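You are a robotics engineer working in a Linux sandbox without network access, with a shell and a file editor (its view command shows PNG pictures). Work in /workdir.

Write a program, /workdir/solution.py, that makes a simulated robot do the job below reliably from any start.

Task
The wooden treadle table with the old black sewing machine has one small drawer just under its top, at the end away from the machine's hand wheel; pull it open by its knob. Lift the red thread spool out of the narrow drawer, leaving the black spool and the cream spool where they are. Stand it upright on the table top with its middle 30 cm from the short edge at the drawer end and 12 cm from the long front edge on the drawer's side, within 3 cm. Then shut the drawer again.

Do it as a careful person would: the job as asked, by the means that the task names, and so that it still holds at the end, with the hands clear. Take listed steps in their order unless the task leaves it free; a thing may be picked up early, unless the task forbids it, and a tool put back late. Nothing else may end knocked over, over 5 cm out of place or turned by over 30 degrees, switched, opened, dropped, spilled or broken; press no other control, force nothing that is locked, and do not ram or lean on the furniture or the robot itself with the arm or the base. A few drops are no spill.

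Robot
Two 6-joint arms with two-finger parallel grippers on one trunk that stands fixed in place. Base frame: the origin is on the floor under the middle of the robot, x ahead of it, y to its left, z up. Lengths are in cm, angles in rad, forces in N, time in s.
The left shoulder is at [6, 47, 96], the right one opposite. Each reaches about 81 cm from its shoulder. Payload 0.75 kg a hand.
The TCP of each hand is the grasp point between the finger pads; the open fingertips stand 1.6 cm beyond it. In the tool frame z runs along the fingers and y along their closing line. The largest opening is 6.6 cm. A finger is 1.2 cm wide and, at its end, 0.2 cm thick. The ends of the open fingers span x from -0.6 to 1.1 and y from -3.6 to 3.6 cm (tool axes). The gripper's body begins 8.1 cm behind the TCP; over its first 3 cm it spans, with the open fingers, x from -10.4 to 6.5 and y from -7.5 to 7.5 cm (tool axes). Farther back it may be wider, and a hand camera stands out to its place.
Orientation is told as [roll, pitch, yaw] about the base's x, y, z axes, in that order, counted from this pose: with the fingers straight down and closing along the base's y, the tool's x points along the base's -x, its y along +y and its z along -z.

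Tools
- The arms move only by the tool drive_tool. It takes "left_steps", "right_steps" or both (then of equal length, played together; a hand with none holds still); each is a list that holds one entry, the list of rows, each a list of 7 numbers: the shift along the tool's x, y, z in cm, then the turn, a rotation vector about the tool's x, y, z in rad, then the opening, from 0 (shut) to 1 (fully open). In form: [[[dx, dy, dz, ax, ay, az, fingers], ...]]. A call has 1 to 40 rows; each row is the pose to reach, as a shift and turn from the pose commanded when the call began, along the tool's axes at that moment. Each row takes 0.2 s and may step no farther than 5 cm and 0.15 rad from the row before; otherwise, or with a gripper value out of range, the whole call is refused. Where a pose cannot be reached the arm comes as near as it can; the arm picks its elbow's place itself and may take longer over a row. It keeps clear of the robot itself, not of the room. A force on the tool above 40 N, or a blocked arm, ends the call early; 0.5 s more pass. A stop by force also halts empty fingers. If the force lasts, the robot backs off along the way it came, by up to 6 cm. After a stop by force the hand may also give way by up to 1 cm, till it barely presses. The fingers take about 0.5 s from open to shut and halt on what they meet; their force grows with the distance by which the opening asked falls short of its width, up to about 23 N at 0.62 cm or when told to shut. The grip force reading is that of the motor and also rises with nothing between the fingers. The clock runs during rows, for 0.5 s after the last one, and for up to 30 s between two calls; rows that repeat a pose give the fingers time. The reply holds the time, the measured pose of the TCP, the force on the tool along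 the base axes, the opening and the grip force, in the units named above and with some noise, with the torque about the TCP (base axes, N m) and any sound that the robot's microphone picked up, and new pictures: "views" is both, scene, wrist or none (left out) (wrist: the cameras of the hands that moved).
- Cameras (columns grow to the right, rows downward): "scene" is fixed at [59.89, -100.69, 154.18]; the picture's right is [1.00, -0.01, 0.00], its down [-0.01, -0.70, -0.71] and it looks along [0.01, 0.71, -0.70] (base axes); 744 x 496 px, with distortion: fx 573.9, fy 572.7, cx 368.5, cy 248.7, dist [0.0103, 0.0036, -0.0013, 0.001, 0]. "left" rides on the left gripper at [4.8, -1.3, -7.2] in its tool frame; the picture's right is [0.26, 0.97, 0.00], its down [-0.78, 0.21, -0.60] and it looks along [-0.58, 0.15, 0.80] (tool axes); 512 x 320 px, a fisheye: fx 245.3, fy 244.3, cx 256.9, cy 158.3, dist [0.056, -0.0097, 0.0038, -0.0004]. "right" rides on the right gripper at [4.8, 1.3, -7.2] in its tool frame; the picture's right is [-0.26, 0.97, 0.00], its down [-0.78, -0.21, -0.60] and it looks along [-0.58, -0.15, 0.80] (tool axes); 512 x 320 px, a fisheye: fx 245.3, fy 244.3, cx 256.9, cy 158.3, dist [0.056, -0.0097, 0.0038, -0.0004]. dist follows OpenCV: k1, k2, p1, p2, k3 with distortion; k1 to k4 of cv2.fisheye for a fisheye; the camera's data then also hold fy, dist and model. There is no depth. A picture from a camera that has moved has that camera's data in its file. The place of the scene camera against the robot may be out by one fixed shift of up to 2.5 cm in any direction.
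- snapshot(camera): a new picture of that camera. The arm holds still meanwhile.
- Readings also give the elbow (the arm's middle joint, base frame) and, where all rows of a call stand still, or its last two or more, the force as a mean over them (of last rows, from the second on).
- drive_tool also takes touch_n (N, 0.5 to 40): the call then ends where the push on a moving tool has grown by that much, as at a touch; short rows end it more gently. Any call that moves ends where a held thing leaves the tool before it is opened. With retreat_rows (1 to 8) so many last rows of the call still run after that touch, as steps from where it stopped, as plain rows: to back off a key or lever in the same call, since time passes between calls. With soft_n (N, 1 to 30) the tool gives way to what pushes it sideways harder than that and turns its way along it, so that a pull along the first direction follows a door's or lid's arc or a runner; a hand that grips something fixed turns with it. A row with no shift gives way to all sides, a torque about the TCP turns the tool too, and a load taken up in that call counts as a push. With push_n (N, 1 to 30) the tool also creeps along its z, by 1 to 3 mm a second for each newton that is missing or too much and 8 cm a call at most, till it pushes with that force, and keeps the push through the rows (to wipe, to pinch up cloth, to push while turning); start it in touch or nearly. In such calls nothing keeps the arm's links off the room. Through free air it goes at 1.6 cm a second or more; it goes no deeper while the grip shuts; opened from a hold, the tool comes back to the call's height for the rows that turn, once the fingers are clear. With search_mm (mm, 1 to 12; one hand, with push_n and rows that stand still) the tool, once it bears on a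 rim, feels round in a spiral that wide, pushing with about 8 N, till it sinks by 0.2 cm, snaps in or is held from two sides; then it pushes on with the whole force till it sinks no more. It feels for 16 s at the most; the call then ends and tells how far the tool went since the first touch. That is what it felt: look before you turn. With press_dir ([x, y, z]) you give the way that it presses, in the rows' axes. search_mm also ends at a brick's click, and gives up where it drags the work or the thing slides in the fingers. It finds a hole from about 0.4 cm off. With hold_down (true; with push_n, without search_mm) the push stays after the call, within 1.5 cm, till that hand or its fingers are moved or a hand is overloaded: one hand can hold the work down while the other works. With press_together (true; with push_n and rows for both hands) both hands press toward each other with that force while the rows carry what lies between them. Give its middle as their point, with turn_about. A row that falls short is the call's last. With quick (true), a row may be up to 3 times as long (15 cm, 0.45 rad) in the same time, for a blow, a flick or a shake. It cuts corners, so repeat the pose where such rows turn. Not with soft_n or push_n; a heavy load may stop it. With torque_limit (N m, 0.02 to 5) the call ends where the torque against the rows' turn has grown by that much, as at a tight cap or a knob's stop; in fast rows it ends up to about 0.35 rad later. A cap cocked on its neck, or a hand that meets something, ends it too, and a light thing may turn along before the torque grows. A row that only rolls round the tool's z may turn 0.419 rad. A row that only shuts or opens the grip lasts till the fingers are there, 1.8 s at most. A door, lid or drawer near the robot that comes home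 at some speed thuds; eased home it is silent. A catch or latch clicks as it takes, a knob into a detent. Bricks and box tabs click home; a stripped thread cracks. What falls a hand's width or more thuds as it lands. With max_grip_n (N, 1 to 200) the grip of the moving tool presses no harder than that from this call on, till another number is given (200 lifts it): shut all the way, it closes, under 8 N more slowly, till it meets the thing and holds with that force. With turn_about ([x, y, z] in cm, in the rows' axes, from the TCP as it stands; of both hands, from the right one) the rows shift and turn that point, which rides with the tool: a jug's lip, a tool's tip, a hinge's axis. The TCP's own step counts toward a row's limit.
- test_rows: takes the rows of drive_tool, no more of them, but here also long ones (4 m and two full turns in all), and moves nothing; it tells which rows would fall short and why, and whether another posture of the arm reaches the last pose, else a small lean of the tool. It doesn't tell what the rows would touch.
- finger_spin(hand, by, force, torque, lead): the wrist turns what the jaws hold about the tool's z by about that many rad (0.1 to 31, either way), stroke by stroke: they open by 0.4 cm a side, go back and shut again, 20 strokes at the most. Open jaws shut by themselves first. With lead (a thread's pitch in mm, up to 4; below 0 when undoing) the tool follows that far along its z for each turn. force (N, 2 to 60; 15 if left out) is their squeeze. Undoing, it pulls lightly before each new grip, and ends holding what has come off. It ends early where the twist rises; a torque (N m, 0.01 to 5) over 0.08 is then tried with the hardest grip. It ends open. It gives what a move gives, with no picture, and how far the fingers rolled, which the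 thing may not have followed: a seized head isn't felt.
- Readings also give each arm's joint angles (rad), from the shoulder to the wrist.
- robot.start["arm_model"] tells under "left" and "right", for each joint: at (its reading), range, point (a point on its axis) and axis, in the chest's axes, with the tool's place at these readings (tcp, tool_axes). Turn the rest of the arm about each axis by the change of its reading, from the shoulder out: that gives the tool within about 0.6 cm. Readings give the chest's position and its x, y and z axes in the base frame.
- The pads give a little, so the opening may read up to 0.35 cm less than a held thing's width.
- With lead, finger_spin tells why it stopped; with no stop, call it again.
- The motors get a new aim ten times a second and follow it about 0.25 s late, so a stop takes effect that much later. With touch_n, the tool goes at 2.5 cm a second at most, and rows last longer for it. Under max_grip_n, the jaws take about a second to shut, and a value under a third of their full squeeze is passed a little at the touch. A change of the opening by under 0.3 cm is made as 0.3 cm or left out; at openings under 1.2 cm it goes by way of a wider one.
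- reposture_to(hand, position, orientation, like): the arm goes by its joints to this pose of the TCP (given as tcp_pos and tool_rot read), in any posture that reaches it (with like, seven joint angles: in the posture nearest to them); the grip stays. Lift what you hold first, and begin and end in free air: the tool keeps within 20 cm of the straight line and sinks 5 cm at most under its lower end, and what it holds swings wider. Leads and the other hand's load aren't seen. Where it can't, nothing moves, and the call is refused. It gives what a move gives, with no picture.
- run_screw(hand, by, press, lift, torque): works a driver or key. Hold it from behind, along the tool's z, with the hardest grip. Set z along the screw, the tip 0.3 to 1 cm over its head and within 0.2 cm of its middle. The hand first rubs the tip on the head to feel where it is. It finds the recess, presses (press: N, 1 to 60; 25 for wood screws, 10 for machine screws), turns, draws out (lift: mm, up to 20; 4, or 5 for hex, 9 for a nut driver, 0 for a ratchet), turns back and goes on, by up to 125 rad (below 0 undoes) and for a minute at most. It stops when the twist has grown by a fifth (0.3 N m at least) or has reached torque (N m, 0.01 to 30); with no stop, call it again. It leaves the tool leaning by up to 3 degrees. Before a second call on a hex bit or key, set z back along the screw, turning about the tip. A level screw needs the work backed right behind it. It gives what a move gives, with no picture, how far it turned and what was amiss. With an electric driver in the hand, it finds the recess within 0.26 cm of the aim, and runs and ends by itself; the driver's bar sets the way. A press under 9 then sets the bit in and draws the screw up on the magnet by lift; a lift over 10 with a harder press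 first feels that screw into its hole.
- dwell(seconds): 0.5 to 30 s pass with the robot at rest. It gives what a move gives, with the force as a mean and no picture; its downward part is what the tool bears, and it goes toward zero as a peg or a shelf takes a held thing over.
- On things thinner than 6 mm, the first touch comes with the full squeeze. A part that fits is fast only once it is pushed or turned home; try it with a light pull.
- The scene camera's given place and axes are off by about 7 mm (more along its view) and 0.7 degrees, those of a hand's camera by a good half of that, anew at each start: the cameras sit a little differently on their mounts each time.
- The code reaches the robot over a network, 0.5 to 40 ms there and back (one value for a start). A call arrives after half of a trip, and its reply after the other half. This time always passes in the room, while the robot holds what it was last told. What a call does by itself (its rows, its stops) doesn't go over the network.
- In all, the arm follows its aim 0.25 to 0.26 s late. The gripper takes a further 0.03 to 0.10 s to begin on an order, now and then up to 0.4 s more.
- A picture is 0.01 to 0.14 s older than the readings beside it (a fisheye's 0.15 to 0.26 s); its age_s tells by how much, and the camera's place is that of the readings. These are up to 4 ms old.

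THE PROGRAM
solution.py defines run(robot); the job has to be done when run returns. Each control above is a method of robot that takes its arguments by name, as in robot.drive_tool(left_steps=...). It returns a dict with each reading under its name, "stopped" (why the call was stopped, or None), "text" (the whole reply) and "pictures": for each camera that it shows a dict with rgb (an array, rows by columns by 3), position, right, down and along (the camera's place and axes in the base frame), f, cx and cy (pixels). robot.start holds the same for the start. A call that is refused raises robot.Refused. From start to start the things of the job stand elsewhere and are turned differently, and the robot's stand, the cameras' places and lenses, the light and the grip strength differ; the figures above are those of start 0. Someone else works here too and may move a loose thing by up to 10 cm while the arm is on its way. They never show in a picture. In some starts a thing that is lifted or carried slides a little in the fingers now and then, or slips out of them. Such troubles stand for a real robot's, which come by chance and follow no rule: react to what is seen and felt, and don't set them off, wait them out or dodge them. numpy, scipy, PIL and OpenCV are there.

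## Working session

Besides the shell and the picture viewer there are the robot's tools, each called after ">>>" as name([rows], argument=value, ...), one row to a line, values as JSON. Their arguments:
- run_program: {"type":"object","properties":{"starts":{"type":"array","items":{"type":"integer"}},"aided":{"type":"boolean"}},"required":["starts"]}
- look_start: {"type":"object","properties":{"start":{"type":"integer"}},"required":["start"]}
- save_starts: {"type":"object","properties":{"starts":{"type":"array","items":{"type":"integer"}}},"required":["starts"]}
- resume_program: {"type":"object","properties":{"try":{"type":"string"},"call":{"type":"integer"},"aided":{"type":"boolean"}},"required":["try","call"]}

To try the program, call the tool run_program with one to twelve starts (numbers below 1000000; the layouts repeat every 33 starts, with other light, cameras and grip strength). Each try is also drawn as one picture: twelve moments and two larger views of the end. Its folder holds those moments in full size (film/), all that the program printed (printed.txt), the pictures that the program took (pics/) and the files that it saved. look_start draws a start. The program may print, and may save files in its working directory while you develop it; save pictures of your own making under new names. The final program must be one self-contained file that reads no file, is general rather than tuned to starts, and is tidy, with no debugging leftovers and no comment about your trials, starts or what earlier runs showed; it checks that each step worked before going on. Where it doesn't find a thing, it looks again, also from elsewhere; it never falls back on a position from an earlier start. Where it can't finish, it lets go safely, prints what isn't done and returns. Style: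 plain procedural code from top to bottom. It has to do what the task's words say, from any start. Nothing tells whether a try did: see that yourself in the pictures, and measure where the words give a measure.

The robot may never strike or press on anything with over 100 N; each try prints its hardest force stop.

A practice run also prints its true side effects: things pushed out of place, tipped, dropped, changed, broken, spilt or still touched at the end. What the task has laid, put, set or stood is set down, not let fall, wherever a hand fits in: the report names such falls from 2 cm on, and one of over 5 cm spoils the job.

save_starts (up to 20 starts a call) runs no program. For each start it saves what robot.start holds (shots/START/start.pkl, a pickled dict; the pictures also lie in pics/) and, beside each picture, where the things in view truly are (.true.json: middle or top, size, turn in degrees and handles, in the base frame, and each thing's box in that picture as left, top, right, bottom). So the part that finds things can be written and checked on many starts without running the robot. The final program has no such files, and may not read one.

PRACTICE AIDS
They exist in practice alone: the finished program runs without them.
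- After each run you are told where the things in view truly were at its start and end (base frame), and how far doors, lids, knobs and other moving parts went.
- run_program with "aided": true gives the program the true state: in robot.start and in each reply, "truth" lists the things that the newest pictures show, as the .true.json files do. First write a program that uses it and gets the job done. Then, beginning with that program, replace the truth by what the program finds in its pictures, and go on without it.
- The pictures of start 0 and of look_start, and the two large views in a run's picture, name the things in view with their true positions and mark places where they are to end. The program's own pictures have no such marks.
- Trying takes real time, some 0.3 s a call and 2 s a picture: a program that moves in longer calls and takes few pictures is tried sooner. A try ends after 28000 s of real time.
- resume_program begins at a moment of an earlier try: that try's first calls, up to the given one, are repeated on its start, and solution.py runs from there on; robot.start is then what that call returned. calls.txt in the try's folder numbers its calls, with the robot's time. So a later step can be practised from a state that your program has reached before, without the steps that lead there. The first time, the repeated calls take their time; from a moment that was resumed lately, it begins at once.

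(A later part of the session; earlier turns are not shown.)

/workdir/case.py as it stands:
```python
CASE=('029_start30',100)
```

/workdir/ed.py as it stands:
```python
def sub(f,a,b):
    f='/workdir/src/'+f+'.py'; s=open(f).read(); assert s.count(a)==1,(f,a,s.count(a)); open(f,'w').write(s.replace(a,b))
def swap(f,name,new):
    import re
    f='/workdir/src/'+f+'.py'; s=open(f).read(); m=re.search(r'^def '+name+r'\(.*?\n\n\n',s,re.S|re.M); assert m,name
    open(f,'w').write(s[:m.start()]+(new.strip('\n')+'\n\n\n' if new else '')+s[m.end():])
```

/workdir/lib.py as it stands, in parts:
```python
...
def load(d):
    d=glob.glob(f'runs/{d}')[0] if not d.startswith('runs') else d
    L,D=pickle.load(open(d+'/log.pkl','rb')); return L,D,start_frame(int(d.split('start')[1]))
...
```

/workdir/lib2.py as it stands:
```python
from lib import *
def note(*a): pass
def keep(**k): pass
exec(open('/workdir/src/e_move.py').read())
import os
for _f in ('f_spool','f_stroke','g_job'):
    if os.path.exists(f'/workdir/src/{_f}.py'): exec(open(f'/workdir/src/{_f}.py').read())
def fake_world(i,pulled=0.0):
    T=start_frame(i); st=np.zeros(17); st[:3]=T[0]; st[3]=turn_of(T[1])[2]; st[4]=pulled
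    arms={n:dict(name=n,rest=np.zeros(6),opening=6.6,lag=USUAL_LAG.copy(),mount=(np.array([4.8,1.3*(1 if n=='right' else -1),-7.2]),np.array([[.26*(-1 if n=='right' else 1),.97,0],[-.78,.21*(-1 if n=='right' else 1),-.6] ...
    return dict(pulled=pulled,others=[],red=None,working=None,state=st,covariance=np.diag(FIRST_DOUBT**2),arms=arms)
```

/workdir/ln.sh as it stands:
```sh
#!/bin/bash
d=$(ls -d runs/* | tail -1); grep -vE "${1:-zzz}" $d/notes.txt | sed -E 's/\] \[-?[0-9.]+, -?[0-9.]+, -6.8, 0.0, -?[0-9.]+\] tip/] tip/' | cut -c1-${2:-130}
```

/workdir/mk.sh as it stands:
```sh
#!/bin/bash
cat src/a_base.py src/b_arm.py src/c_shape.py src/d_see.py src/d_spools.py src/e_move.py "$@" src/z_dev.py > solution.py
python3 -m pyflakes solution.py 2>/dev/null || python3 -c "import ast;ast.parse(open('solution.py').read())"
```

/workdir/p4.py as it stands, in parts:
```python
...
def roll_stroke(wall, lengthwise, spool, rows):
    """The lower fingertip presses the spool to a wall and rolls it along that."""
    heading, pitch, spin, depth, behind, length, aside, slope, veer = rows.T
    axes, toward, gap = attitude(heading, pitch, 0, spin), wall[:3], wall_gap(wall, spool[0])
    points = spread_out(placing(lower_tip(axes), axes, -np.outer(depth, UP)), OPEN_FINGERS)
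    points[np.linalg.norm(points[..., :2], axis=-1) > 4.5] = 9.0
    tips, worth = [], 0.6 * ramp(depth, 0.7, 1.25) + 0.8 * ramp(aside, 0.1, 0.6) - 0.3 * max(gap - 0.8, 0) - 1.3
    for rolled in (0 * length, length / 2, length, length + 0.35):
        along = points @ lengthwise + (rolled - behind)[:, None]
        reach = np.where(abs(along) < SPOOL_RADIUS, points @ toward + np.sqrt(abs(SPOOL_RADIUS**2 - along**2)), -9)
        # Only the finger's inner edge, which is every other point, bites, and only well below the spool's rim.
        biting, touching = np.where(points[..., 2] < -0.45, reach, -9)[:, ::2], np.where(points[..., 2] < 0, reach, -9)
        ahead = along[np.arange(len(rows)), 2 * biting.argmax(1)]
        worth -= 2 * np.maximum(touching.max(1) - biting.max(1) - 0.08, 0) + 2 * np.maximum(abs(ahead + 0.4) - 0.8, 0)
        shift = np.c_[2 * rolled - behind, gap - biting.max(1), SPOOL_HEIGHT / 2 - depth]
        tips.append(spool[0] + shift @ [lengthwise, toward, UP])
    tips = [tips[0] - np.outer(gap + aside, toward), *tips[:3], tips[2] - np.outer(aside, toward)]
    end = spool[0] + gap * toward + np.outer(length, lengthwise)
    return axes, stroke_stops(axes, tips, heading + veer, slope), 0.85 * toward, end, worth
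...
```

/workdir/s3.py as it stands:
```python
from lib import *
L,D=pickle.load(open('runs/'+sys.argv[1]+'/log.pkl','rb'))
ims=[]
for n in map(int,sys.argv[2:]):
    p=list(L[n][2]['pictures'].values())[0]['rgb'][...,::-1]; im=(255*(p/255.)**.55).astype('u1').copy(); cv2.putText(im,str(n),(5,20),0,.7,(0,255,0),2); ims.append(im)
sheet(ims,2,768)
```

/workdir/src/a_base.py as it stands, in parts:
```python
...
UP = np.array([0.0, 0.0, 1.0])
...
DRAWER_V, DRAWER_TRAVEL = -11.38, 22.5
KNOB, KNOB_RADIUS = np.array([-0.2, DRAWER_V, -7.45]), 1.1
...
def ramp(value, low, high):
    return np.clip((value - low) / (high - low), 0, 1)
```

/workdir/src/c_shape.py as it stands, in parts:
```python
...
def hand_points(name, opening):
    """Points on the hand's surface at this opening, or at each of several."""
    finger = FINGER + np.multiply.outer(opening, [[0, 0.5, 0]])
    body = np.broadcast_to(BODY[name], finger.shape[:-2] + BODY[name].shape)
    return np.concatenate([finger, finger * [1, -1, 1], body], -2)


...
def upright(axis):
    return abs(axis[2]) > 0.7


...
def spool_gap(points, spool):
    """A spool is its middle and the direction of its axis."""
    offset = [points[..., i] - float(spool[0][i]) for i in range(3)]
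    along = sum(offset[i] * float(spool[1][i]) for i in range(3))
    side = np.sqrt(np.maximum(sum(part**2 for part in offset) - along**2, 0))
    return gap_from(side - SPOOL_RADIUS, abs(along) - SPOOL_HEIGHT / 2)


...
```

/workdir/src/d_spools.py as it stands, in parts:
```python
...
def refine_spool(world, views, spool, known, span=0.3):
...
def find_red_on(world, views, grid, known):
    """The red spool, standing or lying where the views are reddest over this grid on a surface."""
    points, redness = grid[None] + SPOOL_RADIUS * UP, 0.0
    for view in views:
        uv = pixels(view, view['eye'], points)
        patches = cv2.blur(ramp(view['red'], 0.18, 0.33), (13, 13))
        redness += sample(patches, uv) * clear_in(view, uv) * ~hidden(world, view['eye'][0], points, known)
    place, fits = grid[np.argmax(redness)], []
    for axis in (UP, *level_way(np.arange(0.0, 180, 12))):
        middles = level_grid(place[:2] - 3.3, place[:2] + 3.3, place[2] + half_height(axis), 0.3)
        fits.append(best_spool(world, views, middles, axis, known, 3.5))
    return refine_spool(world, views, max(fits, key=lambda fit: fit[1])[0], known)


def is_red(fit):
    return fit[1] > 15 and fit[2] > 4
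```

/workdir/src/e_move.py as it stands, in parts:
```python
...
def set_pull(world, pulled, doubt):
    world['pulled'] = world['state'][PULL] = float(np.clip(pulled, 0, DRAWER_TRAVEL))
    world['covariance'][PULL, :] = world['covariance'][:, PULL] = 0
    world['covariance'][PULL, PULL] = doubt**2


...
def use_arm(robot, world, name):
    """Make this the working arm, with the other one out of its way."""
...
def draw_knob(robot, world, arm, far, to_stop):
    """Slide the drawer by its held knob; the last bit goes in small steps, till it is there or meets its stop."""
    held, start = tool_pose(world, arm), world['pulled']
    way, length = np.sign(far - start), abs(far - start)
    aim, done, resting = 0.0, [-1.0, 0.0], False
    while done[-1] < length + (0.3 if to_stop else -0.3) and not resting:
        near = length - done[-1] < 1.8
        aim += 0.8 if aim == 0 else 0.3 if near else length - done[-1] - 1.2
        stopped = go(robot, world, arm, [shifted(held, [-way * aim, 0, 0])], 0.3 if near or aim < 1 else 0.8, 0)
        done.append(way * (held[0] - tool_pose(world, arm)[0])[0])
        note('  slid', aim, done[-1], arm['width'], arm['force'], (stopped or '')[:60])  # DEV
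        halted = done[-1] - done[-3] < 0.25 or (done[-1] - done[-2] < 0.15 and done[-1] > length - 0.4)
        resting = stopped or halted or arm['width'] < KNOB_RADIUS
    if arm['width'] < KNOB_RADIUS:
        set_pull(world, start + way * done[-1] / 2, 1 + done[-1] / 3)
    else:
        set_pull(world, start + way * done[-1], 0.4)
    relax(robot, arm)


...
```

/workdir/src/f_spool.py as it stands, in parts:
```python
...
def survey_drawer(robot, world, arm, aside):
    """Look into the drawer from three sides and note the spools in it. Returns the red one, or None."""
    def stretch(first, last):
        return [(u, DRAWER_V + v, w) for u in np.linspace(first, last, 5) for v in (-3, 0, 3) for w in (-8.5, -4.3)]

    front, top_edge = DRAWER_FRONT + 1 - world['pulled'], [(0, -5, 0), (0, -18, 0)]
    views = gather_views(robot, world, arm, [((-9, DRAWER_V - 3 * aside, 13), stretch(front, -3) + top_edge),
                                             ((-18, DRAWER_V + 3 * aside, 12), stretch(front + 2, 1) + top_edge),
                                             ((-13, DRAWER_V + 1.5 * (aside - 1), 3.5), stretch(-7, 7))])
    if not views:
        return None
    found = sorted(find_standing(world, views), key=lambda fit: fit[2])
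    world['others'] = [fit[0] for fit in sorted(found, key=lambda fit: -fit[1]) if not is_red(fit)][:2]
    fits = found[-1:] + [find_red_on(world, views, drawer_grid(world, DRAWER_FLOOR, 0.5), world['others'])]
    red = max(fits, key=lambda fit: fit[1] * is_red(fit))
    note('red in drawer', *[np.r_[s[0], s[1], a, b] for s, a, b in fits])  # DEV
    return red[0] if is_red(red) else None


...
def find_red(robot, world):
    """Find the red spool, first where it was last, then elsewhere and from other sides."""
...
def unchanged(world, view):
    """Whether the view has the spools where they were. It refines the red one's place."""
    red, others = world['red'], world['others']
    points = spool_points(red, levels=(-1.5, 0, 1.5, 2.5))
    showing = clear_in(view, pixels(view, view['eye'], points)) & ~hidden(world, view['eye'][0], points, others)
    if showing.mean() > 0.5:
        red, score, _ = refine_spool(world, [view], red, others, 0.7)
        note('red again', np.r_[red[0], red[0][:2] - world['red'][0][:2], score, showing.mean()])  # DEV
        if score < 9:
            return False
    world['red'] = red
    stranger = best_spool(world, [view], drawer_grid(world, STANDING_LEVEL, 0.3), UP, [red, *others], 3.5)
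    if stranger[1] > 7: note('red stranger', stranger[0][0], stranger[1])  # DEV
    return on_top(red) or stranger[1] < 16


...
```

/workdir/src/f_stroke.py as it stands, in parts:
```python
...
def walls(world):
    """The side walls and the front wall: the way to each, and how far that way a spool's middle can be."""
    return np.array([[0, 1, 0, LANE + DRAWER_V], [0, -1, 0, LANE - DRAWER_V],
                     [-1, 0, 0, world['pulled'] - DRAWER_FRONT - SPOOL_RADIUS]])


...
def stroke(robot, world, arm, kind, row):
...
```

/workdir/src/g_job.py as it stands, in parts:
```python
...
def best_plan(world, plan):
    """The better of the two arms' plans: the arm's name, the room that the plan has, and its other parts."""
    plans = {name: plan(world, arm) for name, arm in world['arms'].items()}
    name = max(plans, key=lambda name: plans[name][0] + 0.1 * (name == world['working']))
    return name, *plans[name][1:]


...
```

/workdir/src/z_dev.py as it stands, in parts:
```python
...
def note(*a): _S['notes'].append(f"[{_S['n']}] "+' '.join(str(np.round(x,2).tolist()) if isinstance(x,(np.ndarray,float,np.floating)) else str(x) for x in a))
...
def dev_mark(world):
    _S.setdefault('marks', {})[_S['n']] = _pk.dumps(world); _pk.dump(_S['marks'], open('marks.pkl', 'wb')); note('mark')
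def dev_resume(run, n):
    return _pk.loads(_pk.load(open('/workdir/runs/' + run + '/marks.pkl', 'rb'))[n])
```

View /workdir/z.png

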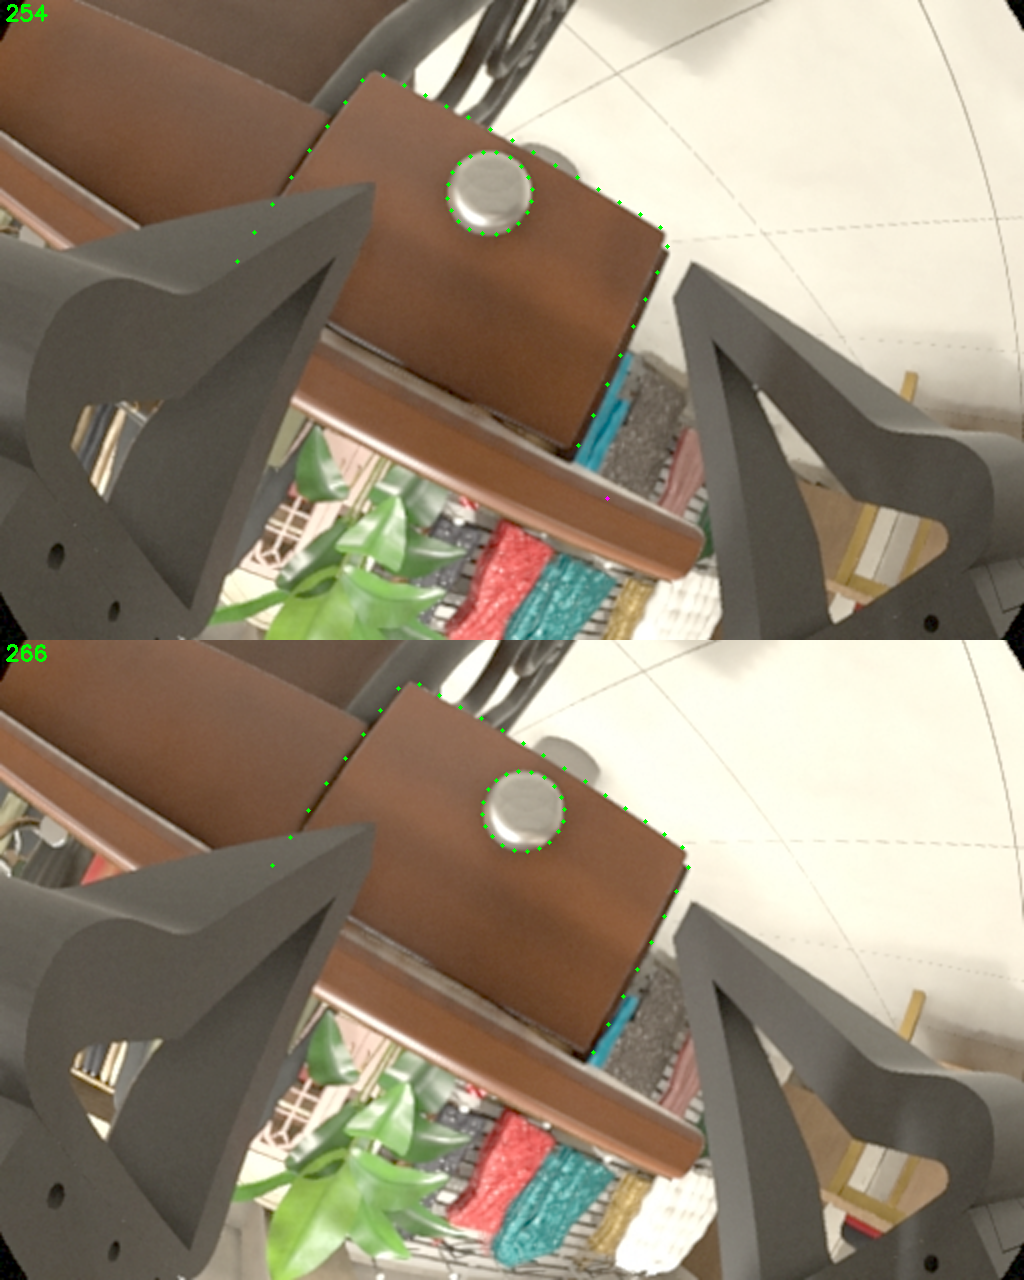

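```bash
cd /workdir; cat > p5.py <<'EOF'
from ed import *
sub('e_move','''        halted = done[-1] - done[-3] < 0.25 or (done[-1] - done[-2] < 0.15 and done[-1] > length - 0.4)
        resting = stopped or halted or arm['width'] < KNOB_RADIUS
    if arm['width'] < KNOB_RADIUS:
        set_pull(world, start + way * done[-1] / 2, 1 + done[-1] / 3)
    else:
''','''        halted = done[-1] - done[-3] < 0.25 or (done[-1] - done[-2] < 0.15 and done[-1] > length - 0.4)
        resting = stopped or (halted and (done[-1] > 0.7 or aim > 1.8)) or arm['width'] < KNOB_RADIUS
    if arm['width'] < KNOB_RADIUS:
        set_pull(world, start + way * done[-1] / 2, 1 + done[-1] / 3)
    elif to_stop and resting and done[-1] > length - 1.2:
        set_pull(world, far, 0.1)
    else:
''')
sub('f_spool','''    """Look into the drawer from three sides and note the spools in it. Returns the red one, or None."""''','''    """Look into the drawer from several sides and note the spools in it. Returns the red one, or None."""''')
sub('f_spool','''                                             ((-13, DRAWER_V + 1.5 * (aside - 1), 3.5), stretch(-7, 7))])''','''                                             ((-13 - aside, DRAWER_V + 2, 3.5), stretch(-7, 7)),
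                                             ((-12 + aside, DRAWER_V - 2.5, 3.0), stretch(-5, 7))])''')
sub('f_spool','''    red = max(fits, key=lambda fit: fit[1] * is_red(fit))''','''    red = max(fits, key=lambda fit: likelihood(fit) * is_red(fit))''')
sub('d_spools','''    return refine_spool(world, views, max(fits, key=lambda fit: fit[1])[0], known)


def is_red(fit):
    return fit[1] > 15 and fit[2] > 4
''','''    return refine_spool(world, views, max(fits, key=likelihood)[0], known)


def likelihood(fit):
    """A half hidden spool is taken to stand unless it looks much more like a lying one."""
    return fit[1] + 6 * upright(fit[0][1])


def is_red(fit):
    return fit[1] + fit[2] > 20 and fit[2] > 4
''')
sub('f_spool','''        if score < 9:
            return False
    world['red'] = red
''','''        if score < 9:
            return False
        red = world['red'][0] + ramp(score, 10, 25) * (red[0] - world['red'][0]), red[1]
    world['red'] = red
''')
EOF
PYTHONPATH=. python3 p5.py
cat > e9.py <<'EOF'
def run(robot):
    world = dev_resume(*CASE)
    if FRESH: find_red(robot, world)
    for _ in range(ARGS):
        name, leeway, gain, kind, row = best_plan(world, plan_stroke); note('coax choice', name, leeway, gain, row)
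        stroke(robot, world, use_arm(robot, world, name), kind, row)
        find_red(robot, world); dev_mark(world)
        if world['red'][0][0] < 0 or not upright(world['red'][1]): break
EOF
cat > rs.sh <<'EOF'
#!/bin/bash
echo "CASE=('$1',$2); ARGS=${3:-4}; FRESH=${4:-0}" > case.py; ./mk.sh src/f_spool.py src/f_stroke.py src/g_job.py ${5:-e9.py} case.py
EOF
chmod +x rs.sh; ./rs.sh 031_start4 47 4
```

```text
(no output)
```

>>> resume_program(try="031_start4", call=47, aided=true)

```text
start 4: the program ran to its end; ended at 371 s after 131 calls; force stops 0; side effects: none; picture: runs/032_start4/film.png
truly, at the start (base frame, cm): treadle table drawer middle [60.1, -2.3, 68.4], slid to 0.0 (shut 0.0, open 22.5); treadle table top top [55.9, -29.7, 76.0], turned -115.0 degrees; old sewing machine hand wheel middle [56.9, -54.6, 89.2], turned to -0.0 degrees (shut 0.0, open 360.0)
truly, at the end (base frame, cm): treadle table drawer middle [39.7, 7.2, 68.4], slid to 22.5 (shut 0.0, open 22.5); thread spool middle [49.4, 5.9, 69.2], turned -129.0 degrees; treadle table top top [55.9, -29.7, 76.0], turned -115.0 degrees; thread spool middle [38.6, 4.8, 69.2], turned -136.0 degrees; thread spool middle [51.2, -1.3, 69.2], turned -158.0 degrees; old sewing machine hand wheel middle [56.9, -54.6, 89.2], turned to -0.0 degrees (shut 0.0, open 360.0)
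truly, parts that move: treadle table drawer slides from 0 (shut) to 225 (open) mm: 0 at the start, 0 to 225 on the way, 225 at the end; old sewing machine hand wheel turns from 0 (shut) to 360 (open) degrees: -0 at the start, -0 to -0 on the way, -0 at the end
```

```bash
cd /workdir; ./ln.sh "feel|look|path|vantage|coax plan|red in|mark" 150
```

```text
[0] coax choice left 0.31 0.78 [5.99, 59.01, -88.9, 1.25, 0.75, 0.82, 0.6, 22.6, 5.96]
[18] TRUE beside tip [8.48, -11.42, -2.44] low [6.64, -11.55, -5.5]
[19]   pressed [-0.36, -1.03, 0.01] [7.8, -18.0, -10.6]
[20] TRUE pressed tip [7.96, -10.86, -2.47] low [6.12, -11.0, -5.54]
[21]   dragged [-0.37, -1.0, -0.01] [8.8, -15.8, -8.9]
[22] TRUE dragged tip [7.13, -10.79, -2.48] low [5.29, -10.92, -5.55]
[23]   dragged [-0.34, -1.04, -0.01] [10.0, -16.2, -10.6]
[24] TRUE dragged tip [6.34, -10.7, -2.49] low [4.49, -10.82, -5.56]
[27] TRUE out [-8.51, -14.0, -6.8, 0.0, -136.0] tip [-0.78, -12.29, 2.08] low [-2.65, -12.4, -0.97]
[36] standing [-8.55, -14.14, 63.72, -0.3] [4.92, -8.43, 61.82, 44.95] [5.59, -14.05, 11.22, -6.63]
[36] coax choice left 0.39 1.11 [4.44, 58.76, 89.9, 1.29, 1.32, 1.13, 0.67, 25.61, -15.36]
[52] TRUE beside tip [8.03, -11.49, -2.54] low [6.19, -11.63, -5.61]
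[53]   pressed [-0.34, -0.93, -0.33] [7.6, -16.9, -13.6]
[54] TRUE pressed tip [7.71, -10.67, -2.86] low [5.85, -10.81, -5.91]
[55]   dragged [-0.39, -0.92, -0.32] [9.2, -16.9, -13.9]
[56] TRUE dragged [4.12, -8.44, -6.8, 0.0, -9.0] tip [6.52, -10.62, -2.85] low [4.66, -10.74, -5.91]
[57]   dragged [-0.41, -1.02, -0.29] [8.7, -16.2, -14.0]
[58] TRUE dragged [3.59, -8.47, -6.8, 0.0, -30.0] tip [5.38, -10.63, -2.82] low [3.53, -10.75, -5.88]
[61] TRUE out [3.63, -8.56, -6.8, 0.0, -28.0] tip [-0.6, -10.36, 2.36] low [-2.45, -10.51, -0.7]
[69] standing [3.74, -8.48, 73.64, 51.9] [-8.54, -14.11, 64.91, 0.15] [5.74, -14.11, 11.8, -5.53]
[69] coax choice left 0.3 1.3 [12.9, 56.71, 89.32, 1.24, 1.26, 1.35, 0.61, 29.96, 0.98]
[84] TRUE beside [3.63, -8.56, -6.8, 0.0, -28.0] tip [6.8, -10.78, -2.55] low [4.9, -11.25, -5.54]
[85]   pressed [-0.23, -1.02, -0.06] [5.5, -18.1, -11.7]
[86] TRUE pressed [3.59, -8.47, -6.8, 0.0, -29.0] tip [6.64, -10.18, -2.61] low [4.74, -10.64, -5.6]
[87]   dragged [-0.27, -0.87, -0.15] [10.2, -16.4, -11.2]
[88] TRUE dragged [2.92, -8.46, -6.8, 0.0, -54.0] tip [5.26, -10.09, -2.7] low [3.35, -10.55, -5.7]
[89]   dragged [-0.32, -0.9, -0.17] [9.3, -16.2, -12.0]
[90] TRUE dragged [2.25, -8.44, -6.8, 0.0, -78.0] tip [3.86, -10.13, -2.72] low [1.95, -10.59, -5.71]
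[93] TRUE out [2.25, -8.44, -6.8, 0.0, -77.0] tip [-0.48, -11.7, 1.67] low [-2.38, -12.16, -1.32]
[101] standing [2.37, -8.42, 88.35, 64.42] [-8.54, -14.09, 64.63, 0.17] [5.74, -14.17, 12.79, -6.26]
[101] coax choice left 0.3 1.3 [12.26, 56.67, 90.01, 1.25, 1.24, 1.32, 0.8, 27.6, 6.73]
[114] TRUE beside [5.49, -14.21, -6.8, 0.0, -158.0] tip [5.57, -10.87, -2.61] low [3.64, -11.29, -5.6]
[115]   pressed [-0.36, -1.08, -0.06] [7.4, -18.4, -13.7]
[116] TRUE pressed [2.15, -8.48, -6.8, 0.0, -80.0] tip [5.21, -10.33, -2.62] low [3.28, -10.73, -5.61]
[117]   dragged [-0.27, -0.85, -0.09] [7.8, -18.0, -13.3]
[118] TRUE dragged [1.57, -8.42, -6.8, 0.0, -103.0] tip [3.98, -10.15, -2.65] low [2.06, -10.57, -5.64]
[119]   dragged [-0.24, -0.85, 0.01] [8.6, -16.9, -13.3]
[120] TRUE dragged [0.81, -8.44, -6.8, 0.0, -127.0] tip [2.69, -10.15, -2.56] low [0.76, -10.57, -5.54]
[123] TRUE out [0.81, -8.44, -6.8, 0.0, -129.0] tip [-0.71, -11.89, 1.07] low [-2.66, -12.29, -1.91]
[131] standing [0.84, -8.4, 109.01, 62.15] [-8.55, -14.08, 64.11, 0.15] [5.74, -14.23, 9.67, -6.51]
```

```bash
cd /workdir; cat > s9.py <<'EOF'
from lib2 import *
def show(run,n,name,row,kindidx=0):
    w=pickle.loads(pickle.load(open('runs/'+run+'/marks.pkl','rb'))[n]); row=np.array(row)
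    wall=walls(w)[kindidx]
    axes,stops,press,end,worth=roll_stroke(wall,np.array([-1.,0,0]),w['red'],row[None])
    loc=hand_points(name,6.6); o=min(w['others'],key=lambda o:abs(o[0][0]+7)); print('other',o[0])
    for idx in (0,1,1.25,1.5,1.75,2,3,4,5,6,6.15,6.3,6.5,6.75,7):
        f,s=int(idx),idx%1; P=loc@axes[0].T+stops[f,0]+s*(stops[f+1,0]-stops[f,0]); g=spool_gap(P,o); j=g.argmin()
        print(idx,round(g[j],2),loc[j],P[j])
show('031_start4',47,'left',[5.99, 59.01, -88.9, 1.25, 0.75, 0.82, 0.6, 22.6, 5.96])
show('031_start12',231,'right',[10.26, 58.29, 92.12, 1.25, 1.09, 1.49, 0.78, 23.64, -2.17])
EOF
python3 s9.py; grep -E "^\[([0-9]|1[0-9])\]" runs/032_start4/notes.txt | grep -E "feel|look|again" | cut -c1-150; python3 s3.py 032_start4 4 18 24 27
```

```text
other [ -7.55 -13.83  -6.8 ]
0 4.83 [ 0.51  5.01 -1.55] [ -5.6  -13.67   0.52]
1 2.4 [ 0.53  5.63 -2.9 ] [ -5.6  -13.68  -1.92]
1.25 2.1 [ 0.78  6.05 -4.25] [ -5.14 -13.69  -2.36]
1.5 1.84 [ 2.3   7.55 -8.1 ] [ -7.25 -15.21  -2.46]
1.75 1.17 [ 1.15  7.55 -8.1 ] [ -5.55 -13.69  -3.21]
2 1.58 [ 2.3   7.55 -9.55] [ -4.88 -14.58  -3.24]
3 1.51 [ 2.3   7.55 -9.55] [ -4.88 -13.91  -3.24]
4 1.09 [ 2.3   7.55 -9.55] [ -5.7  -13.86  -3.24]
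5 0.75 [ 2.3   7.55 -8.1 ] [ -5.28 -13.6   -3.99]
6 0.76 [ 2.3   7.55 -8.1 ] [ -5.28 -14.2   -3.99]
6.15 0.67 [ 2.3   7.55 -8.1 ] [ -6.14 -14.38  -3.63]
6.3 1.04 [ 2.3   7.55 -8.1 ] [ -7.   -14.56  -3.26]
6.5 1.53 [ 2.3   7.55 -8.1 ] [ -8.15 -14.8   -2.77]
6.75 1.51 [ 0.78  6.05 -4.25] [ -5.67 -13.2   -2.84]
7 1.77 [ 1.77  5.63 -2.9 ] [ -5.64 -14.35  -2.58]
other [ -8.4 -14.3  -6.8]
0 4.51 [-0.55 -5.22 -2.  ] [ -6.07 -14.     0.15]
1 2.15 [-0.8  -5.83 -3.35] [ -6.04 -14.23  -2.29]
1.25 2.07 [-0.88 -6.11 -4.7 ] [ -5.83 -14.32  -2.47]
1.5 1.73 [-2.3  -7.55 -8.1 ] [ -7.73 -16.11  -2.61]
1.75 1.15 [ 0.   -7.55 -8.1 ] [ -6.63 -13.63  -3.18]
2 1.73 [-2.3  -7.55 -9.55] [ -6.   -15.91  -3.15]
3 1.47 [-2.3  -7.55 -9.55] [ -6.   -15.02  -3.15]
4 0.61 [-1.15 -7.55 -8.1 ] [ -6.46 -13.67  -3.87]
5 0.39 [-2.3  -7.55 -8.1 ] [ -7.77 -14.75  -3.91]
6 0.39 [-2.3  -7.55 -8.1 ] [ -7.77 -15.53  -3.91]
6.15 0.6 [-2.3  -7.55 -8.1 ] [ -8.25 -15.59  -3.7 ]
6.3 0.81 [-2.3  -7.55 -8.1 ] [ -8.72 -15.66  -3.49]
6.5 0.93 [-0.92 -6.13 -5.15] [ -6.37 -13.86  -3.51]
6.75 0.89 [-0.86 -6.05 -4.25] [ -6.38 -13.78  -3.55]
7 0.95 [-0.84 -5.96 -3.8 ] [ -6.76 -13.8   -3.36]
[3] look left x [-0.03, -0.22, 0.2, -0.19, -0.03, -0.25, 0.0] share 0.9 sd [0.08, 0.12, 0.1] pulled 22.54 chi 1.21
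[5] look left x [-0.03, -0.03, 0.13, -0.23, -0.0, -0.16, 0.0] share 0.85 sd [0.08, 0.1, 0.08] pulled 22.54 chi 0.46
[6]   feel [0.21, -12.59, 1.08] [0.04, 0.05, -0.07] [-9.2, 11.2, 8.4] 
[7]   feel [0.82, -12.47, 0.83] [0.06, -0.08, -0.06] [-8.6, 11.5, 7.5] 
[8]   feel [1.43, -12.34, 0.59] [0.02, -0.06, 0.08] [-8.3, 12.3, 7.7] 
[9]   feel [2.04, -12.21, 0.34] [-0.04, 0.11, -0.1] [-9.3, 11.0, 8.1] 
[10]   feel [2.65, -12.08, 0.09] [-0.01, 0.1, 0.05] [-9.2, 12.2, 8.0] 
[11]   feel [3.26, -11.95, -0.16] [-0.08, 0.01, -0.07] [-10.2, 10.6, 9.0] 
[12]   feel [3.87, -11.82, -0.41] [0.03, -0.01, 0.1] [-10.2, 11.8, 9.5] 
[13]   feel [4.49, -11.69, -0.66] [-0.06, -0.06, -0.11] [-10.6, 11.8, 8.8] 
[14]   feel [5.1, -11.57, -0.9] [0.03, 0.08, -0.03] [-9.7, 12.3, 9.0] 
[15]   feel [5.71, -11.44, -1.15] [-0.03, 0.07, 0.0] [-9.9, 12.5, 9.7] 
[16]   feel [6.32, -11.31, -1.4] [-0.09, -0.16, 0.04] [-11.1, 12.4, 9.2] 
[17]   feel [6.93, -11.18, -1.65] [0.16, -0.08, 0.04] [-11.1, 12.5, 10.4] Traceback (most recent call last):
  File "/workdir/s3.py", line 5, in <module>
    p=list(L[n][2]['pictures'].values())[0]['rgb'][...,::-1]; im=(255*(p/255.)**.55).astype('u1').copy(); cv2.putText(im,str(n),(5,20),0,.7,(0,255,0),2); ims.append(im)
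      ~~~~~~~~~~~~~~~~~~~~~~~~~~~~~~~~~~^^^
IndexError: list index out of range
```

View /workdir/runs/032_start4/film.png

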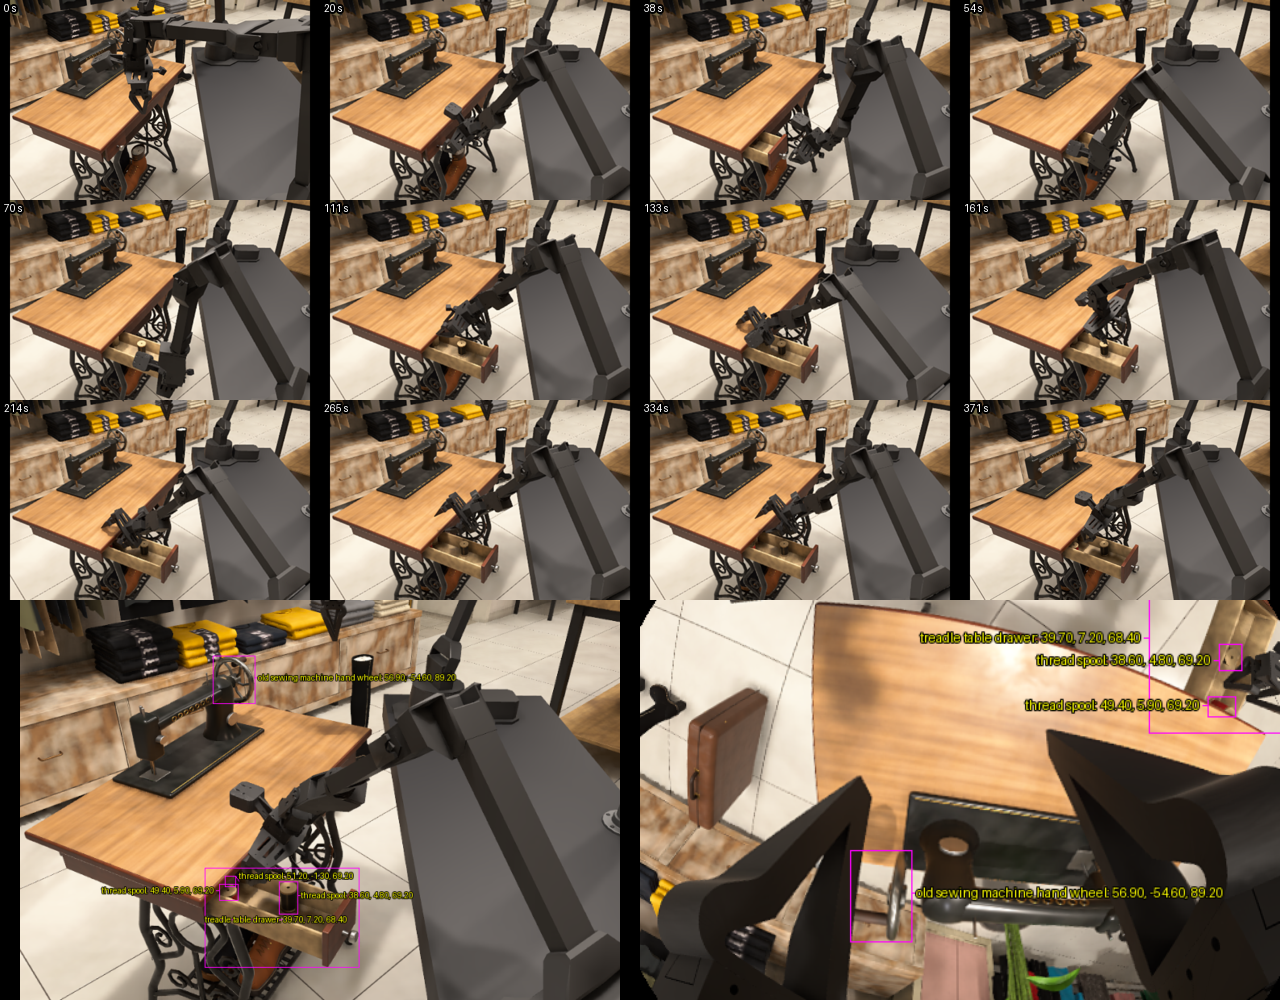

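```bash
cd /workdir; cat > p6.py <<'EOF'
from ed import *
sub('f_stroke',"tips[2] - np.outer(aside, toward)]","tips[2] - np.outer(aside, toward) + 0.5 * UP]")
EOF
PYTHONPATH=. python3 p6.py; ./rs.sh 031_start16 50 5
```

```text
(no output)
```

>>> resume_program(try="031_start16", call=50, aided=true)

```text
start 16: the program ran to its end; ended at 405 s after 112 calls; force stops 5, the hardest at 48 N; side effects: old spool was dragged, not carried; picture: runs/033_start16/film.png
truly, at the start (base frame, cm): treadle table drawer middle [59.1, 5.8, 68.4], slid to 0.0 (shut 0.0, open 22.5); treadle table top top [75.5, -16.5, 76.0], turned -70.0 degrees
truly, at the end (base frame, cm): treadle table drawer middle [38.0, -1.8, 68.4], slid to 22.47 (shut 0.0, open 22.5); thread spool middle [49.8, 5.1, 69.2], turned -99.0 degrees; treadle table top top [75.5, -16.5, 76.0], turned -70.0 degrees; thread spool middle [44.0, 3.4, 69.2], turned -90.0 degrees; thread spool middle [32.7, -0.7, 69.2], turned -90.0 degrees
truly, parts that move: treadle table drawer slides from 0 (shut) to 225 (open) mm: 0 at the start, 0 to 225 on the way, 224.7 at the end
```

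```bash
cd /workdir; ./ln.sh "feel|look|path|vantage|coax plan|red in|mark" 150;  ./rs.sh 031_start12 66 5
```

```text
[0] coax choice right 0.04 0.59 [14.01, 62.07, -108.71, 1.25, 0.91, 0.87, 0.62, 27.53, 9.79]
[7] TRUE out [-1.04, -8.49, -6.8, 0.0, -90.0] tip [-0.24, -13.18, 4.26] low [-1.45, -14.64, 1.23]
[15] standing [-1.14, -8.48, 77.05, -6.15] [-13.13, -8.48, 46.52, -0.75] [4.93, -8.83, 36.6, 28.28]
[15] coax choice right 0.0 0.72 [17.18, 61.09, -107.58, 1.37, 1.08, 0.99, 0.62, 16.04, -4.07]
[31] TRUE out [-1.04, -8.49, -6.8, 0.0, -90.0] tip [-1.02, -12.26, 2.36] low [-2.26, -13.79, -0.63]
[39] standing [-1.14, -8.48, 74.44, -6.15] [-13.13, -8.45, 45.03, -1.05] [5.03, -8.82, 36.75, 29.55]
[39] coax choice right 0.0 0.83 [17.69, 61.78, -107.16, 1.28, 1.16, 1.07, 0.61, 17.15, 10.97]
[55] TRUE out [-1.04, -8.49, -6.8, 0.0, -90.0] tip [-0.55, -13.7, 2.44] low [-1.73, -15.22, -0.58]
[63] standing [-1.1, -8.42, 76.99, -5.55] [-13.15, -8.48, 46.94, -1.05] [4.99, -8.87, 35.07, 28.31]
[63] coax choice right 0.04 0.49 [14.95, 61.28, -106.81, 1.28, 0.85, 0.81, 0.62, 7.98, -6.89]
[67] red again [5.23, -8.78, -6.8, 0.4, 0.17, 13.1, 0.67]
[80] TRUE out [-1.04, -8.49, -6.8, 0.0, -90.0] tip [-1.6, -11.89, 0.9] low [-2.92, -13.32, -2.1]
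[88] standing [-1.13, -8.48, 76.5, -5.85] [-13.12, -8.37, 43.12, -1.05] [5.05, -8.79, 32.15, 29.06]
[88] coax choice right 0.01 0.85 [16.74, 61.52, -108.72, 1.37, 1.19, 1.08, 0.65, 18.51, -15.55]
[104] TRUE out [-1.04, -8.49, -6.8, 0.0, -90.0] tip [-1.33, -10.44, 2.41] low [-2.54, -11.99, -0.58]
[112] standing [-1.09, -8.42, 73.84, -5.55] [-13.1, -8.46, 44.47, -1.05] [5.03, -8.82, 36.13, 29.03]
```

>>> resume_program(try="031_start12", call=66, aided=true)

```text
start 12: the program ran to its end; ended at 520 s after 170 calls; force stops 2, the hardest at 44 N; side effects: none; picture: runs/034_start12/film.png
truly, at the start (base frame, cm): treadle table drawer middle [59.1, 5.8, 68.4], slid to 0.0 (shut 0.0, open 22.5); treadle table top top [75.5, -16.5, 76.0], turned -70.0 degrees
truly, at the end (base frame, cm): treadle table drawer middle [38.0, -1.8, 68.4], slid to 22.49 (shut 0.0, open 22.5); thread spool middle [46.2, 4.2, 69.2], turned 76.0 degrees; treadle table top top [75.5, -16.5, 76.0], turned -70.0 degrees; thread spool middle [40.4, -3.8, 69.2], turned -90.0 degrees; thread spool middle [52.4, 0.3, 69.2], turned -87.0 degrees
truly, parts that move: treadle table drawer slides from 0 (shut) to 225 (open) mm: 0 at the start, 0 to 225 on the way, 224.9 at the end
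```

```bash
cd /workdir; ./ln.sh "feel|look|path|vantage|coax plan|red in|mark|TRUE (dragged|pressed|beside)" 150
```

```text
[0] coax choice right 0.15 1.31 [6.96, 57.13, 89.99, 1.33, 1.18, 1.32, 0.7, 16.83, -19.66]
[19]   pressed [-0.17, -1.15, 0.16] [0.9, 4.6, -1.2]
[21]   dragged [1.21, -1.18, 0.18] [-9.3, -10.8, 3.2]
[23]   dragged [0.65, -0.61, 0.71] [15.2, 15.9, -15.9]
[27] TRUE out [-6.89, -14.02, -6.8, 0.0, -90.0] tip [-0.49, -10.03, 2.87] low [-2.4, -10.25, -0.15]
[36] standing [-7.05, -14.08, 67.61, -1.93] [4.91, -8.43, 58.92, 44.65] [6.01, -14.31, 5.53, -6.0]
[36] coax choice right 0.3 0.99 [5.55, 56.75, 89.96, 1.25, 0.84, 1.0, 0.71, 14.93, -8.8]
[54]   pressed [0.48, -1.04, -0.1] [-10.1, -22.2, 12.8]
[56]   dragged [0.47, -0.97, -0.11] [16.6, 14.2, -14.6]
[58]   dragged [0.39, -0.98, -0.09] [13.5, 12.0, -14.0]
[62] TRUE out [-6.89, -14.02, -6.8, 0.0, -90.0] tip [-0.68, -11.05, 2.22] low [-2.63, -11.24, -0.78]
[71] standing [-7.05, -14.07, 70.08, -1.95] [4.19, -8.37, 59.38, 42.05] [6.01, -14.4, 7.3, -5.92]
[71] coax choice right 0.3 1.27 [11.3, 56.67, 90.53, 1.25, 1.18, 1.25, 0.76, 15.32, -17.76]
[88]   pressed [0.42, -0.95, -0.09] [-9.1, -18.9, 13.2]
[90]   dragged [0.57, -0.91, -0.1] [16.3, 12.8, -13.9]
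[92]   dragged [0.64, -0.95, -0.03] [15.2, 12.7, -13.8]
[96] TRUE out [-6.89, -14.02, -6.8, 0.0, -90.0] tip [-0.79, -10.56, 1.95] low [-2.69, -10.91, -1.07]
[105] standing [-7.07, -14.08, 68.38, -1.64] [3.35, -8.37, 61.88, 37.6] [6.02, -14.28, 9.47, -4.9]
[105] coax choice right 0.31 1.28 [10.07, 56.78, 89.41, 1.24, 1.16, 1.26, 0.6, 18.92, 18.23]
[121]   pressed [0.4, -0.9, -0.1] [-8.8, -20.6, 13.8]
[123]   dragged [0.49, -0.96, -0.15] [14.3, 12.4, -14.5]
[125]   dragged [0.5, -0.82, 0.01] [14.1, 12.9, -14.0]
[129] TRUE out [-6.89, -14.02, -6.8, 0.0, -90.0] tip [-0.21, -12.5, 2.19] low [-2.11, -12.88, -0.82]
[138] standing [-7.07, -14.06, 69.54, -1.5] [2.42, -8.46, 71.08, 40.57] [5.82, -14.33, 12.0, -5.79]
[138] coax choice right 0.3 1.22 [9.98, 56.75, 89.46, 1.25, 1.14, 1.24, 0.65, 18.03, 16.62]
[141] red again [2.44, -8.42, -6.8, 0.03, 0.03, 19.78, 0.67]
[143] red again [2.4, -8.49, -6.8, -0.03, -0.06, 20.25, 0.69]
[153]   pressed [0.51, -0.87, -0.05] [-9.1, -20.0, 12.7]
[155]   dragged [0.48, -0.84, -0.14] [14.2, 11.6, -13.4]
[157]   dragged [0.45, -0.93, -0.13] [13.9, 12.1, -12.9]
[161] TRUE out [-6.89, -14.02, -6.8, 0.0, -90.0] tip [-0.66, -12.28, 1.37] low [-2.6, -12.66, -1.61]
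[170] standing [1.24, -8.42, 81.66, 50.63] [-7.04, -14.08, 69.4, -1.5] [6.02, -14.27, 5.31, -5.19]
```

```bash
cd /workdir; grep -E "feel|STOP|SHORT|coax choice" runs/033_start16/notes.txt | awk -F'[][]' '$2<=80' | cut -c1-130; echo; grep -E "feel|STOP|SHORT|coax|pressed|dragged" runs/034_start12/notes.txt | awk -F'[][]' '$2<=27' | cut -c1-170
python3 - <<'EOF'
import pickle
for r in ('033_start16','034_start12'):
    L,D=pickle.load(open('runs/'+r+'/log.pkl','rb'))
    for i,(n,k,rep) in enumerate(L):
        if rep.get('stopped'): print(r,i,rep['stopped'][:200],rep.get('right_joint angles'))
EOF
```

```text
[0] coax choice right 0.04 0.59 [14.01, 62.07, -108.71, 1.25, 0.91, 0.87, 0.62, 27.53, 9.79]
[5]   feel [0.15, -12.6, 1.23] [-0.48, -0.24, 0.29] [-1.8, 0.2, 2.5] stopped in row 3 (right hand): the force
[15] coax choice right 0.0 0.72 [17.18, 61.09, -107.58, 1.37, 1.08, 0.99, 0.62, 16.04, -4.07]
[20]   feel [-0.35, -11.98, 0.04] [0.06, 0.18, 0.13] [-10.6, -11.5, 8.6] 
[21]   feel [0.26, -11.81, -0.16] [0.05, 0.08, 0.02] [-9.6, -11.7, 8.5] 
[22]   feel [0.88, -11.64, -0.37] [-0.04, -0.04, -0.06] [-10.6, -13.2, 8.4] 
[23]   feel [1.49, -11.47, -0.57] [0.03, 0.12, 0.13] [-11.1, -12.7, 9.7] 
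[24]   feel [2.11, -11.3, -0.77] [-0.02, 0.01, -0.03] [-9.8, -12.3, 8.2] 
[25]   feel [2.72, -11.13, -0.98] [-0.09, 0.05, -0.11] [-11.3, -12.9, 9.3] 
[26]   feel [3.34, -10.96, -1.18] [0.01, 0.01, 0.05] [-13.1, -13.6, 9.1] 
[27]   feel [3.95, -10.79, -1.38] [0.02, 0.09, 0.05] [-12.0, -13.9, 10.1] 
[28]   feel [4.57, -10.62, -1.58] [-0.01, 0.05, 0.22] [-17.3, -17.1, 15.0] 
[29]   feel [5.18, -10.44, -1.79] [-0.56, -0.09, 0.26] [0.3, 2.4, 5.7] stopped in row 3 (right hand): the force
[39] coax choice right 0.0 0.83 [17.69, 61.78, -107.16, 1.28, 1.16, 1.07, 0.61, 17.15, 10.97]
[45]   feel [0.11, -13.46, 0.25] [0.2, -0.03, 0.29] [-10.7, -11.4, 7.4] 
[46]   feel [0.7, -13.14, 0.03] [-0.06, 0.05, -0.13] [-10.6, -11.9, 7.8] 
[47]   feel [1.28, -12.82, -0.18] [-0.04, -0.04, -0.08] [-9.9, -12.9, 8.0] 
[48]   feel [1.86, -12.5, -0.39] [-0.01, -0.01, 0.05] [-10.6, -13.4, 8.6] 
[49]   feel [2.44, -12.18, -0.61] [0.05, -0.06, -0.02] [-10.3, -13.7, 8.8] 
[50]   feel [3.02, -11.86, -0.82] [0.1, 0.03, 0.12] [-11.9, -13.0, 8.3] 
[51]   feel [3.61, -11.55, -1.03] [0.08, -0.01, 0.18] [-11.0, -12.5, 10.2] 
[52]   feel [4.19, -11.23, -1.25] [-0.15, 0.23, 0.06] [-13.7, -12.5, 10.6] 
[53]   feel [4.77, -10.91, -1.46] [-0.43, 0.11, 0.09] [-2.8, 0.3, 4.0] stopped in row 4 (right hand): the force
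[63] coax choice right 0.04 0.49 [14.95, 61.28, -106.81, 1.28, 0.85, 0.81, 0.62, 7.98, -6.89]
[68]   feel [-0.73, -11.44, -0.96] [0.03, -0.18, -0.06] [-7.2, -6.8, 6.9] 
[69]   feel [-0.09, -11.34, -1.05] [-0.05, 0.04, 0.11] [-10.1, -11.8, 8.3] 
[70]   feel [0.54, -11.24, -1.14] [-0.01, 0.03, -0.03] [-10.4, -12.5, 8.9] 
[71]   feel [1.18, -11.14, -1.23] [-0.04, 0.05, -0.03] [-10.7, -12.9, 9.3] 
[72]   feel [1.81, -11.04, -1.33] [-0.02, -0.11, -0.1] [-10.8, -12.6, 9.0] 
[73]   feel [2.44, -10.93, -1.42] [0.02, -0.0, -0.05] [-10.4, -11.3, 10.7] 
[74]   feel [3.08, -10.83, -1.51] [0.03, 0.02, 0.09] [-11.0, -13.5, 9.1] 
[75]   feel [3.71, -10.73, -1.61] [-0.0, 0.08, 0.14] [-12.7, -13.9, 10.6] 
[76]   feel [4.35, -10.63, -1.7] [0.05, 0.23, 0.29] [-13.2, -13.7, 13.1] 
[77]   feel [4.98, -10.53, -1.79] [-0.22, 0.28, 0.28] [-21.9, -20.4, 19.9] 
[78]   feel [5.62, -10.43, -1.88] [-0.76, 0.36, 0.25] [4.1, 6.0, 3.9] stopped in row 3 (right hand): the force

[0] coax plan left 8 -2.14 room -0.8 ease 0.72 worth 0.35 end [-2.15, 1.43] [4.21, 48.16, -90.0, 1.0, 0.55, 14.97, 7.01, 7.87]
[0] coax plan left 8 -2.0 room -0.76 ease 1.15 worth 0.31 end [-1.79, 1.81] [-2.63, 42.86, 90.0, 0.9, 0.55, 11.8, 11.49, 7.45]
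[0] coax plan left 9 -0.93 room 0.29 ease 0.29 worth -1.21 end [4.63, 2.97] [-7.74, 60.81, -99.92, 1.24, 0.95, 0.94, 0.71, 13.01, -2.88]
[0] coax plan left 9 -0.26 room 0.18 ease 0.39 worth -0.42 end [4.85, 2.97] [-7.07, 59.41, 77.23, 1.24, 0.27, 0.72, 0.79, 28.09, -9.87]
[0] coax plan right 8 -2.54 room -0.81 ease 0.39 worth 0.03 end [-2.14, 0.84] [19.31, 60.49, -90.0, 0.74, 0.54, 3.5, -3.94, 8.0]
[0] coax plan right 8 -2.52 room -0.76 ease 0.4 worth -0.08 end [-1.32, 0.07] [19.47, 61.41, 90.0, 0.9, 0.05, 6.09, 3.32, 7.47]
[0] coax plan right 9 0.18 room 0.06 ease 0.59 worth 0.1 end [4.6, 2.97] [10.65, 60.09, -101.79, 1.33, 1.16, 0.97, 0.67, 17.87, -6.01]
[0] coax plan right 9 0.41 room 0.15 ease 0.61 worth 0.1 end [4.26, 2.97] [6.96, 57.13, 89.99, 1.33, 1.18, 1.32, 0.7, 16.83, -19.66]
[0] coax choice right 0.15 1.31 [6.96, 57.13, 89.99, 1.33, 1.18, 1.32, 0.7, 16.83, -19.66]
[6]   feel [0.29, -9.88, 0.49] [0.02, -0.13, -0.09] [-10.5, -14.6, 9.2] 
[7]   feel [0.93, -10.04, 0.29] [-0.1, -0.05, -0.12] [-11.1, -16.1, 9.5] 
[8]   feel [1.58, -10.19, 0.08] [-0.0, 0.1, 0.15] [-10.0, -14.4, 9.0] 
[9]   feel [2.22, -10.35, -0.12] [0.04, 0.02, -0.08] [-10.6, -15.8, 9.8] 
[10]   feel [2.87, -10.51, -0.33] [-0.01, 0.02, -0.03] [-10.4, -14.5, 8.2] 
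[11]   feel [3.51, -10.66, -0.53] [-0.07, 0.1, -0.01] [-11.0, -14.4, 10.3] 
[12]   feel [4.16, -10.82, -0.74] [0.05, -0.12, 0.05] [-11.1, -15.2, 9.8] 
[13]   feel [4.8, -10.98, -0.94] [-0.01, 0.06, -0.11] [-11.1, -15.0, 10.1] 
[14]   feel [5.45, -11.14, -1.14] [-0.06, -0.04, -0.04] [-10.7, -14.2, 11.2] 
[15]   feel [6.09, -11.29, -1.35] [0.04, -0.0, 0.05] [-11.1, -13.4, 10.6] 
[16]   feel [6.74, -11.45, -1.55] [-0.08, 0.08, -0.0] [-12.5, -13.6, 11.3] 
[17]   feel [7.39, -11.61, -1.76] [-0.21, 0.33, 0.07] [-21.8, -25.8, 17.1] 
[19]   pressed [-0.17, -1.15, 0.16] [0.9, 4.6, -1.2]
[20] TRUE pressed tip [8.52, -10.75, -2.46] low [6.6, -10.97, -5.47]
[21]   dragged [1.21, -1.18, 0.18] [-9.3, -10.8, 3.2]
[22] TRUE dragged tip [8.59, -10.73, -2.45] low [6.66, -10.98, -5.46]
[23]   dragged [0.65, -0.61, 0.71] [15.2, 15.9, -15.9]
[24] TRUE dragged tip [6.72, -10.06, -1.9] low [4.82, -10.29, -4.93]
033_start16 5 stopped in row 3 (right hand): the force on the tool passed its limit at 48 N (the readings are from after the stop); the commanded pose is now the measured one [0.948, 0.869, 0.0, 1.627, -2.423, 0.531, 0.796]
033_start16 29 stopped in row 3 (right hand): the force on the tool passed its limit at 42 N (the readings are from after the stop); the commanded pose is now the measured one [0.909, 1.056, 0.0, 1.312, -2.4, 0.375, 0.721]
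033_start16 53 stopped in row 4 (right hand): the force on the tool passed its limit at 40 N (the readings are from after the stop); the commanded pose is now the measured one [0.901, 1.042, 0.0, 1.346, -2.517, 0.389, 0.831]
033_start16 78 stopped in row 3 (right hand): the force on the tool passed its limit at 40 N (the readings are from after the stop); the commanded pose is now the measured one [0.923, 1.073, 0.0, 1.274, -2.279, 0.382, 0.639]
033_start16 102 stopped in row 3 (right hand): the force on the tool passed its limit at 40 N (the readings are from after the stop); the commanded pose is now the measured one [0.918, 1.063, 0.0, 1.304, -2.37, 0.382, 0.677]
034_start12 19 stopped in row 2 (right hand): the force on the tool passed its limit at 40 N (the readings are from after the stop); the commanded pose is now the measured one [0.962, 1.143, 0.0, 1.086, -1.71, 0.382, -2.745]
034_start12 21 stopped in row 3 (right hand): the force on the tool passed its limit at 44 N (the readings are from after the stop); the commanded pose is now the measured one [0.965, 1.148, 0.0, 1.073, -1.677, 0.393, -2.786]
```

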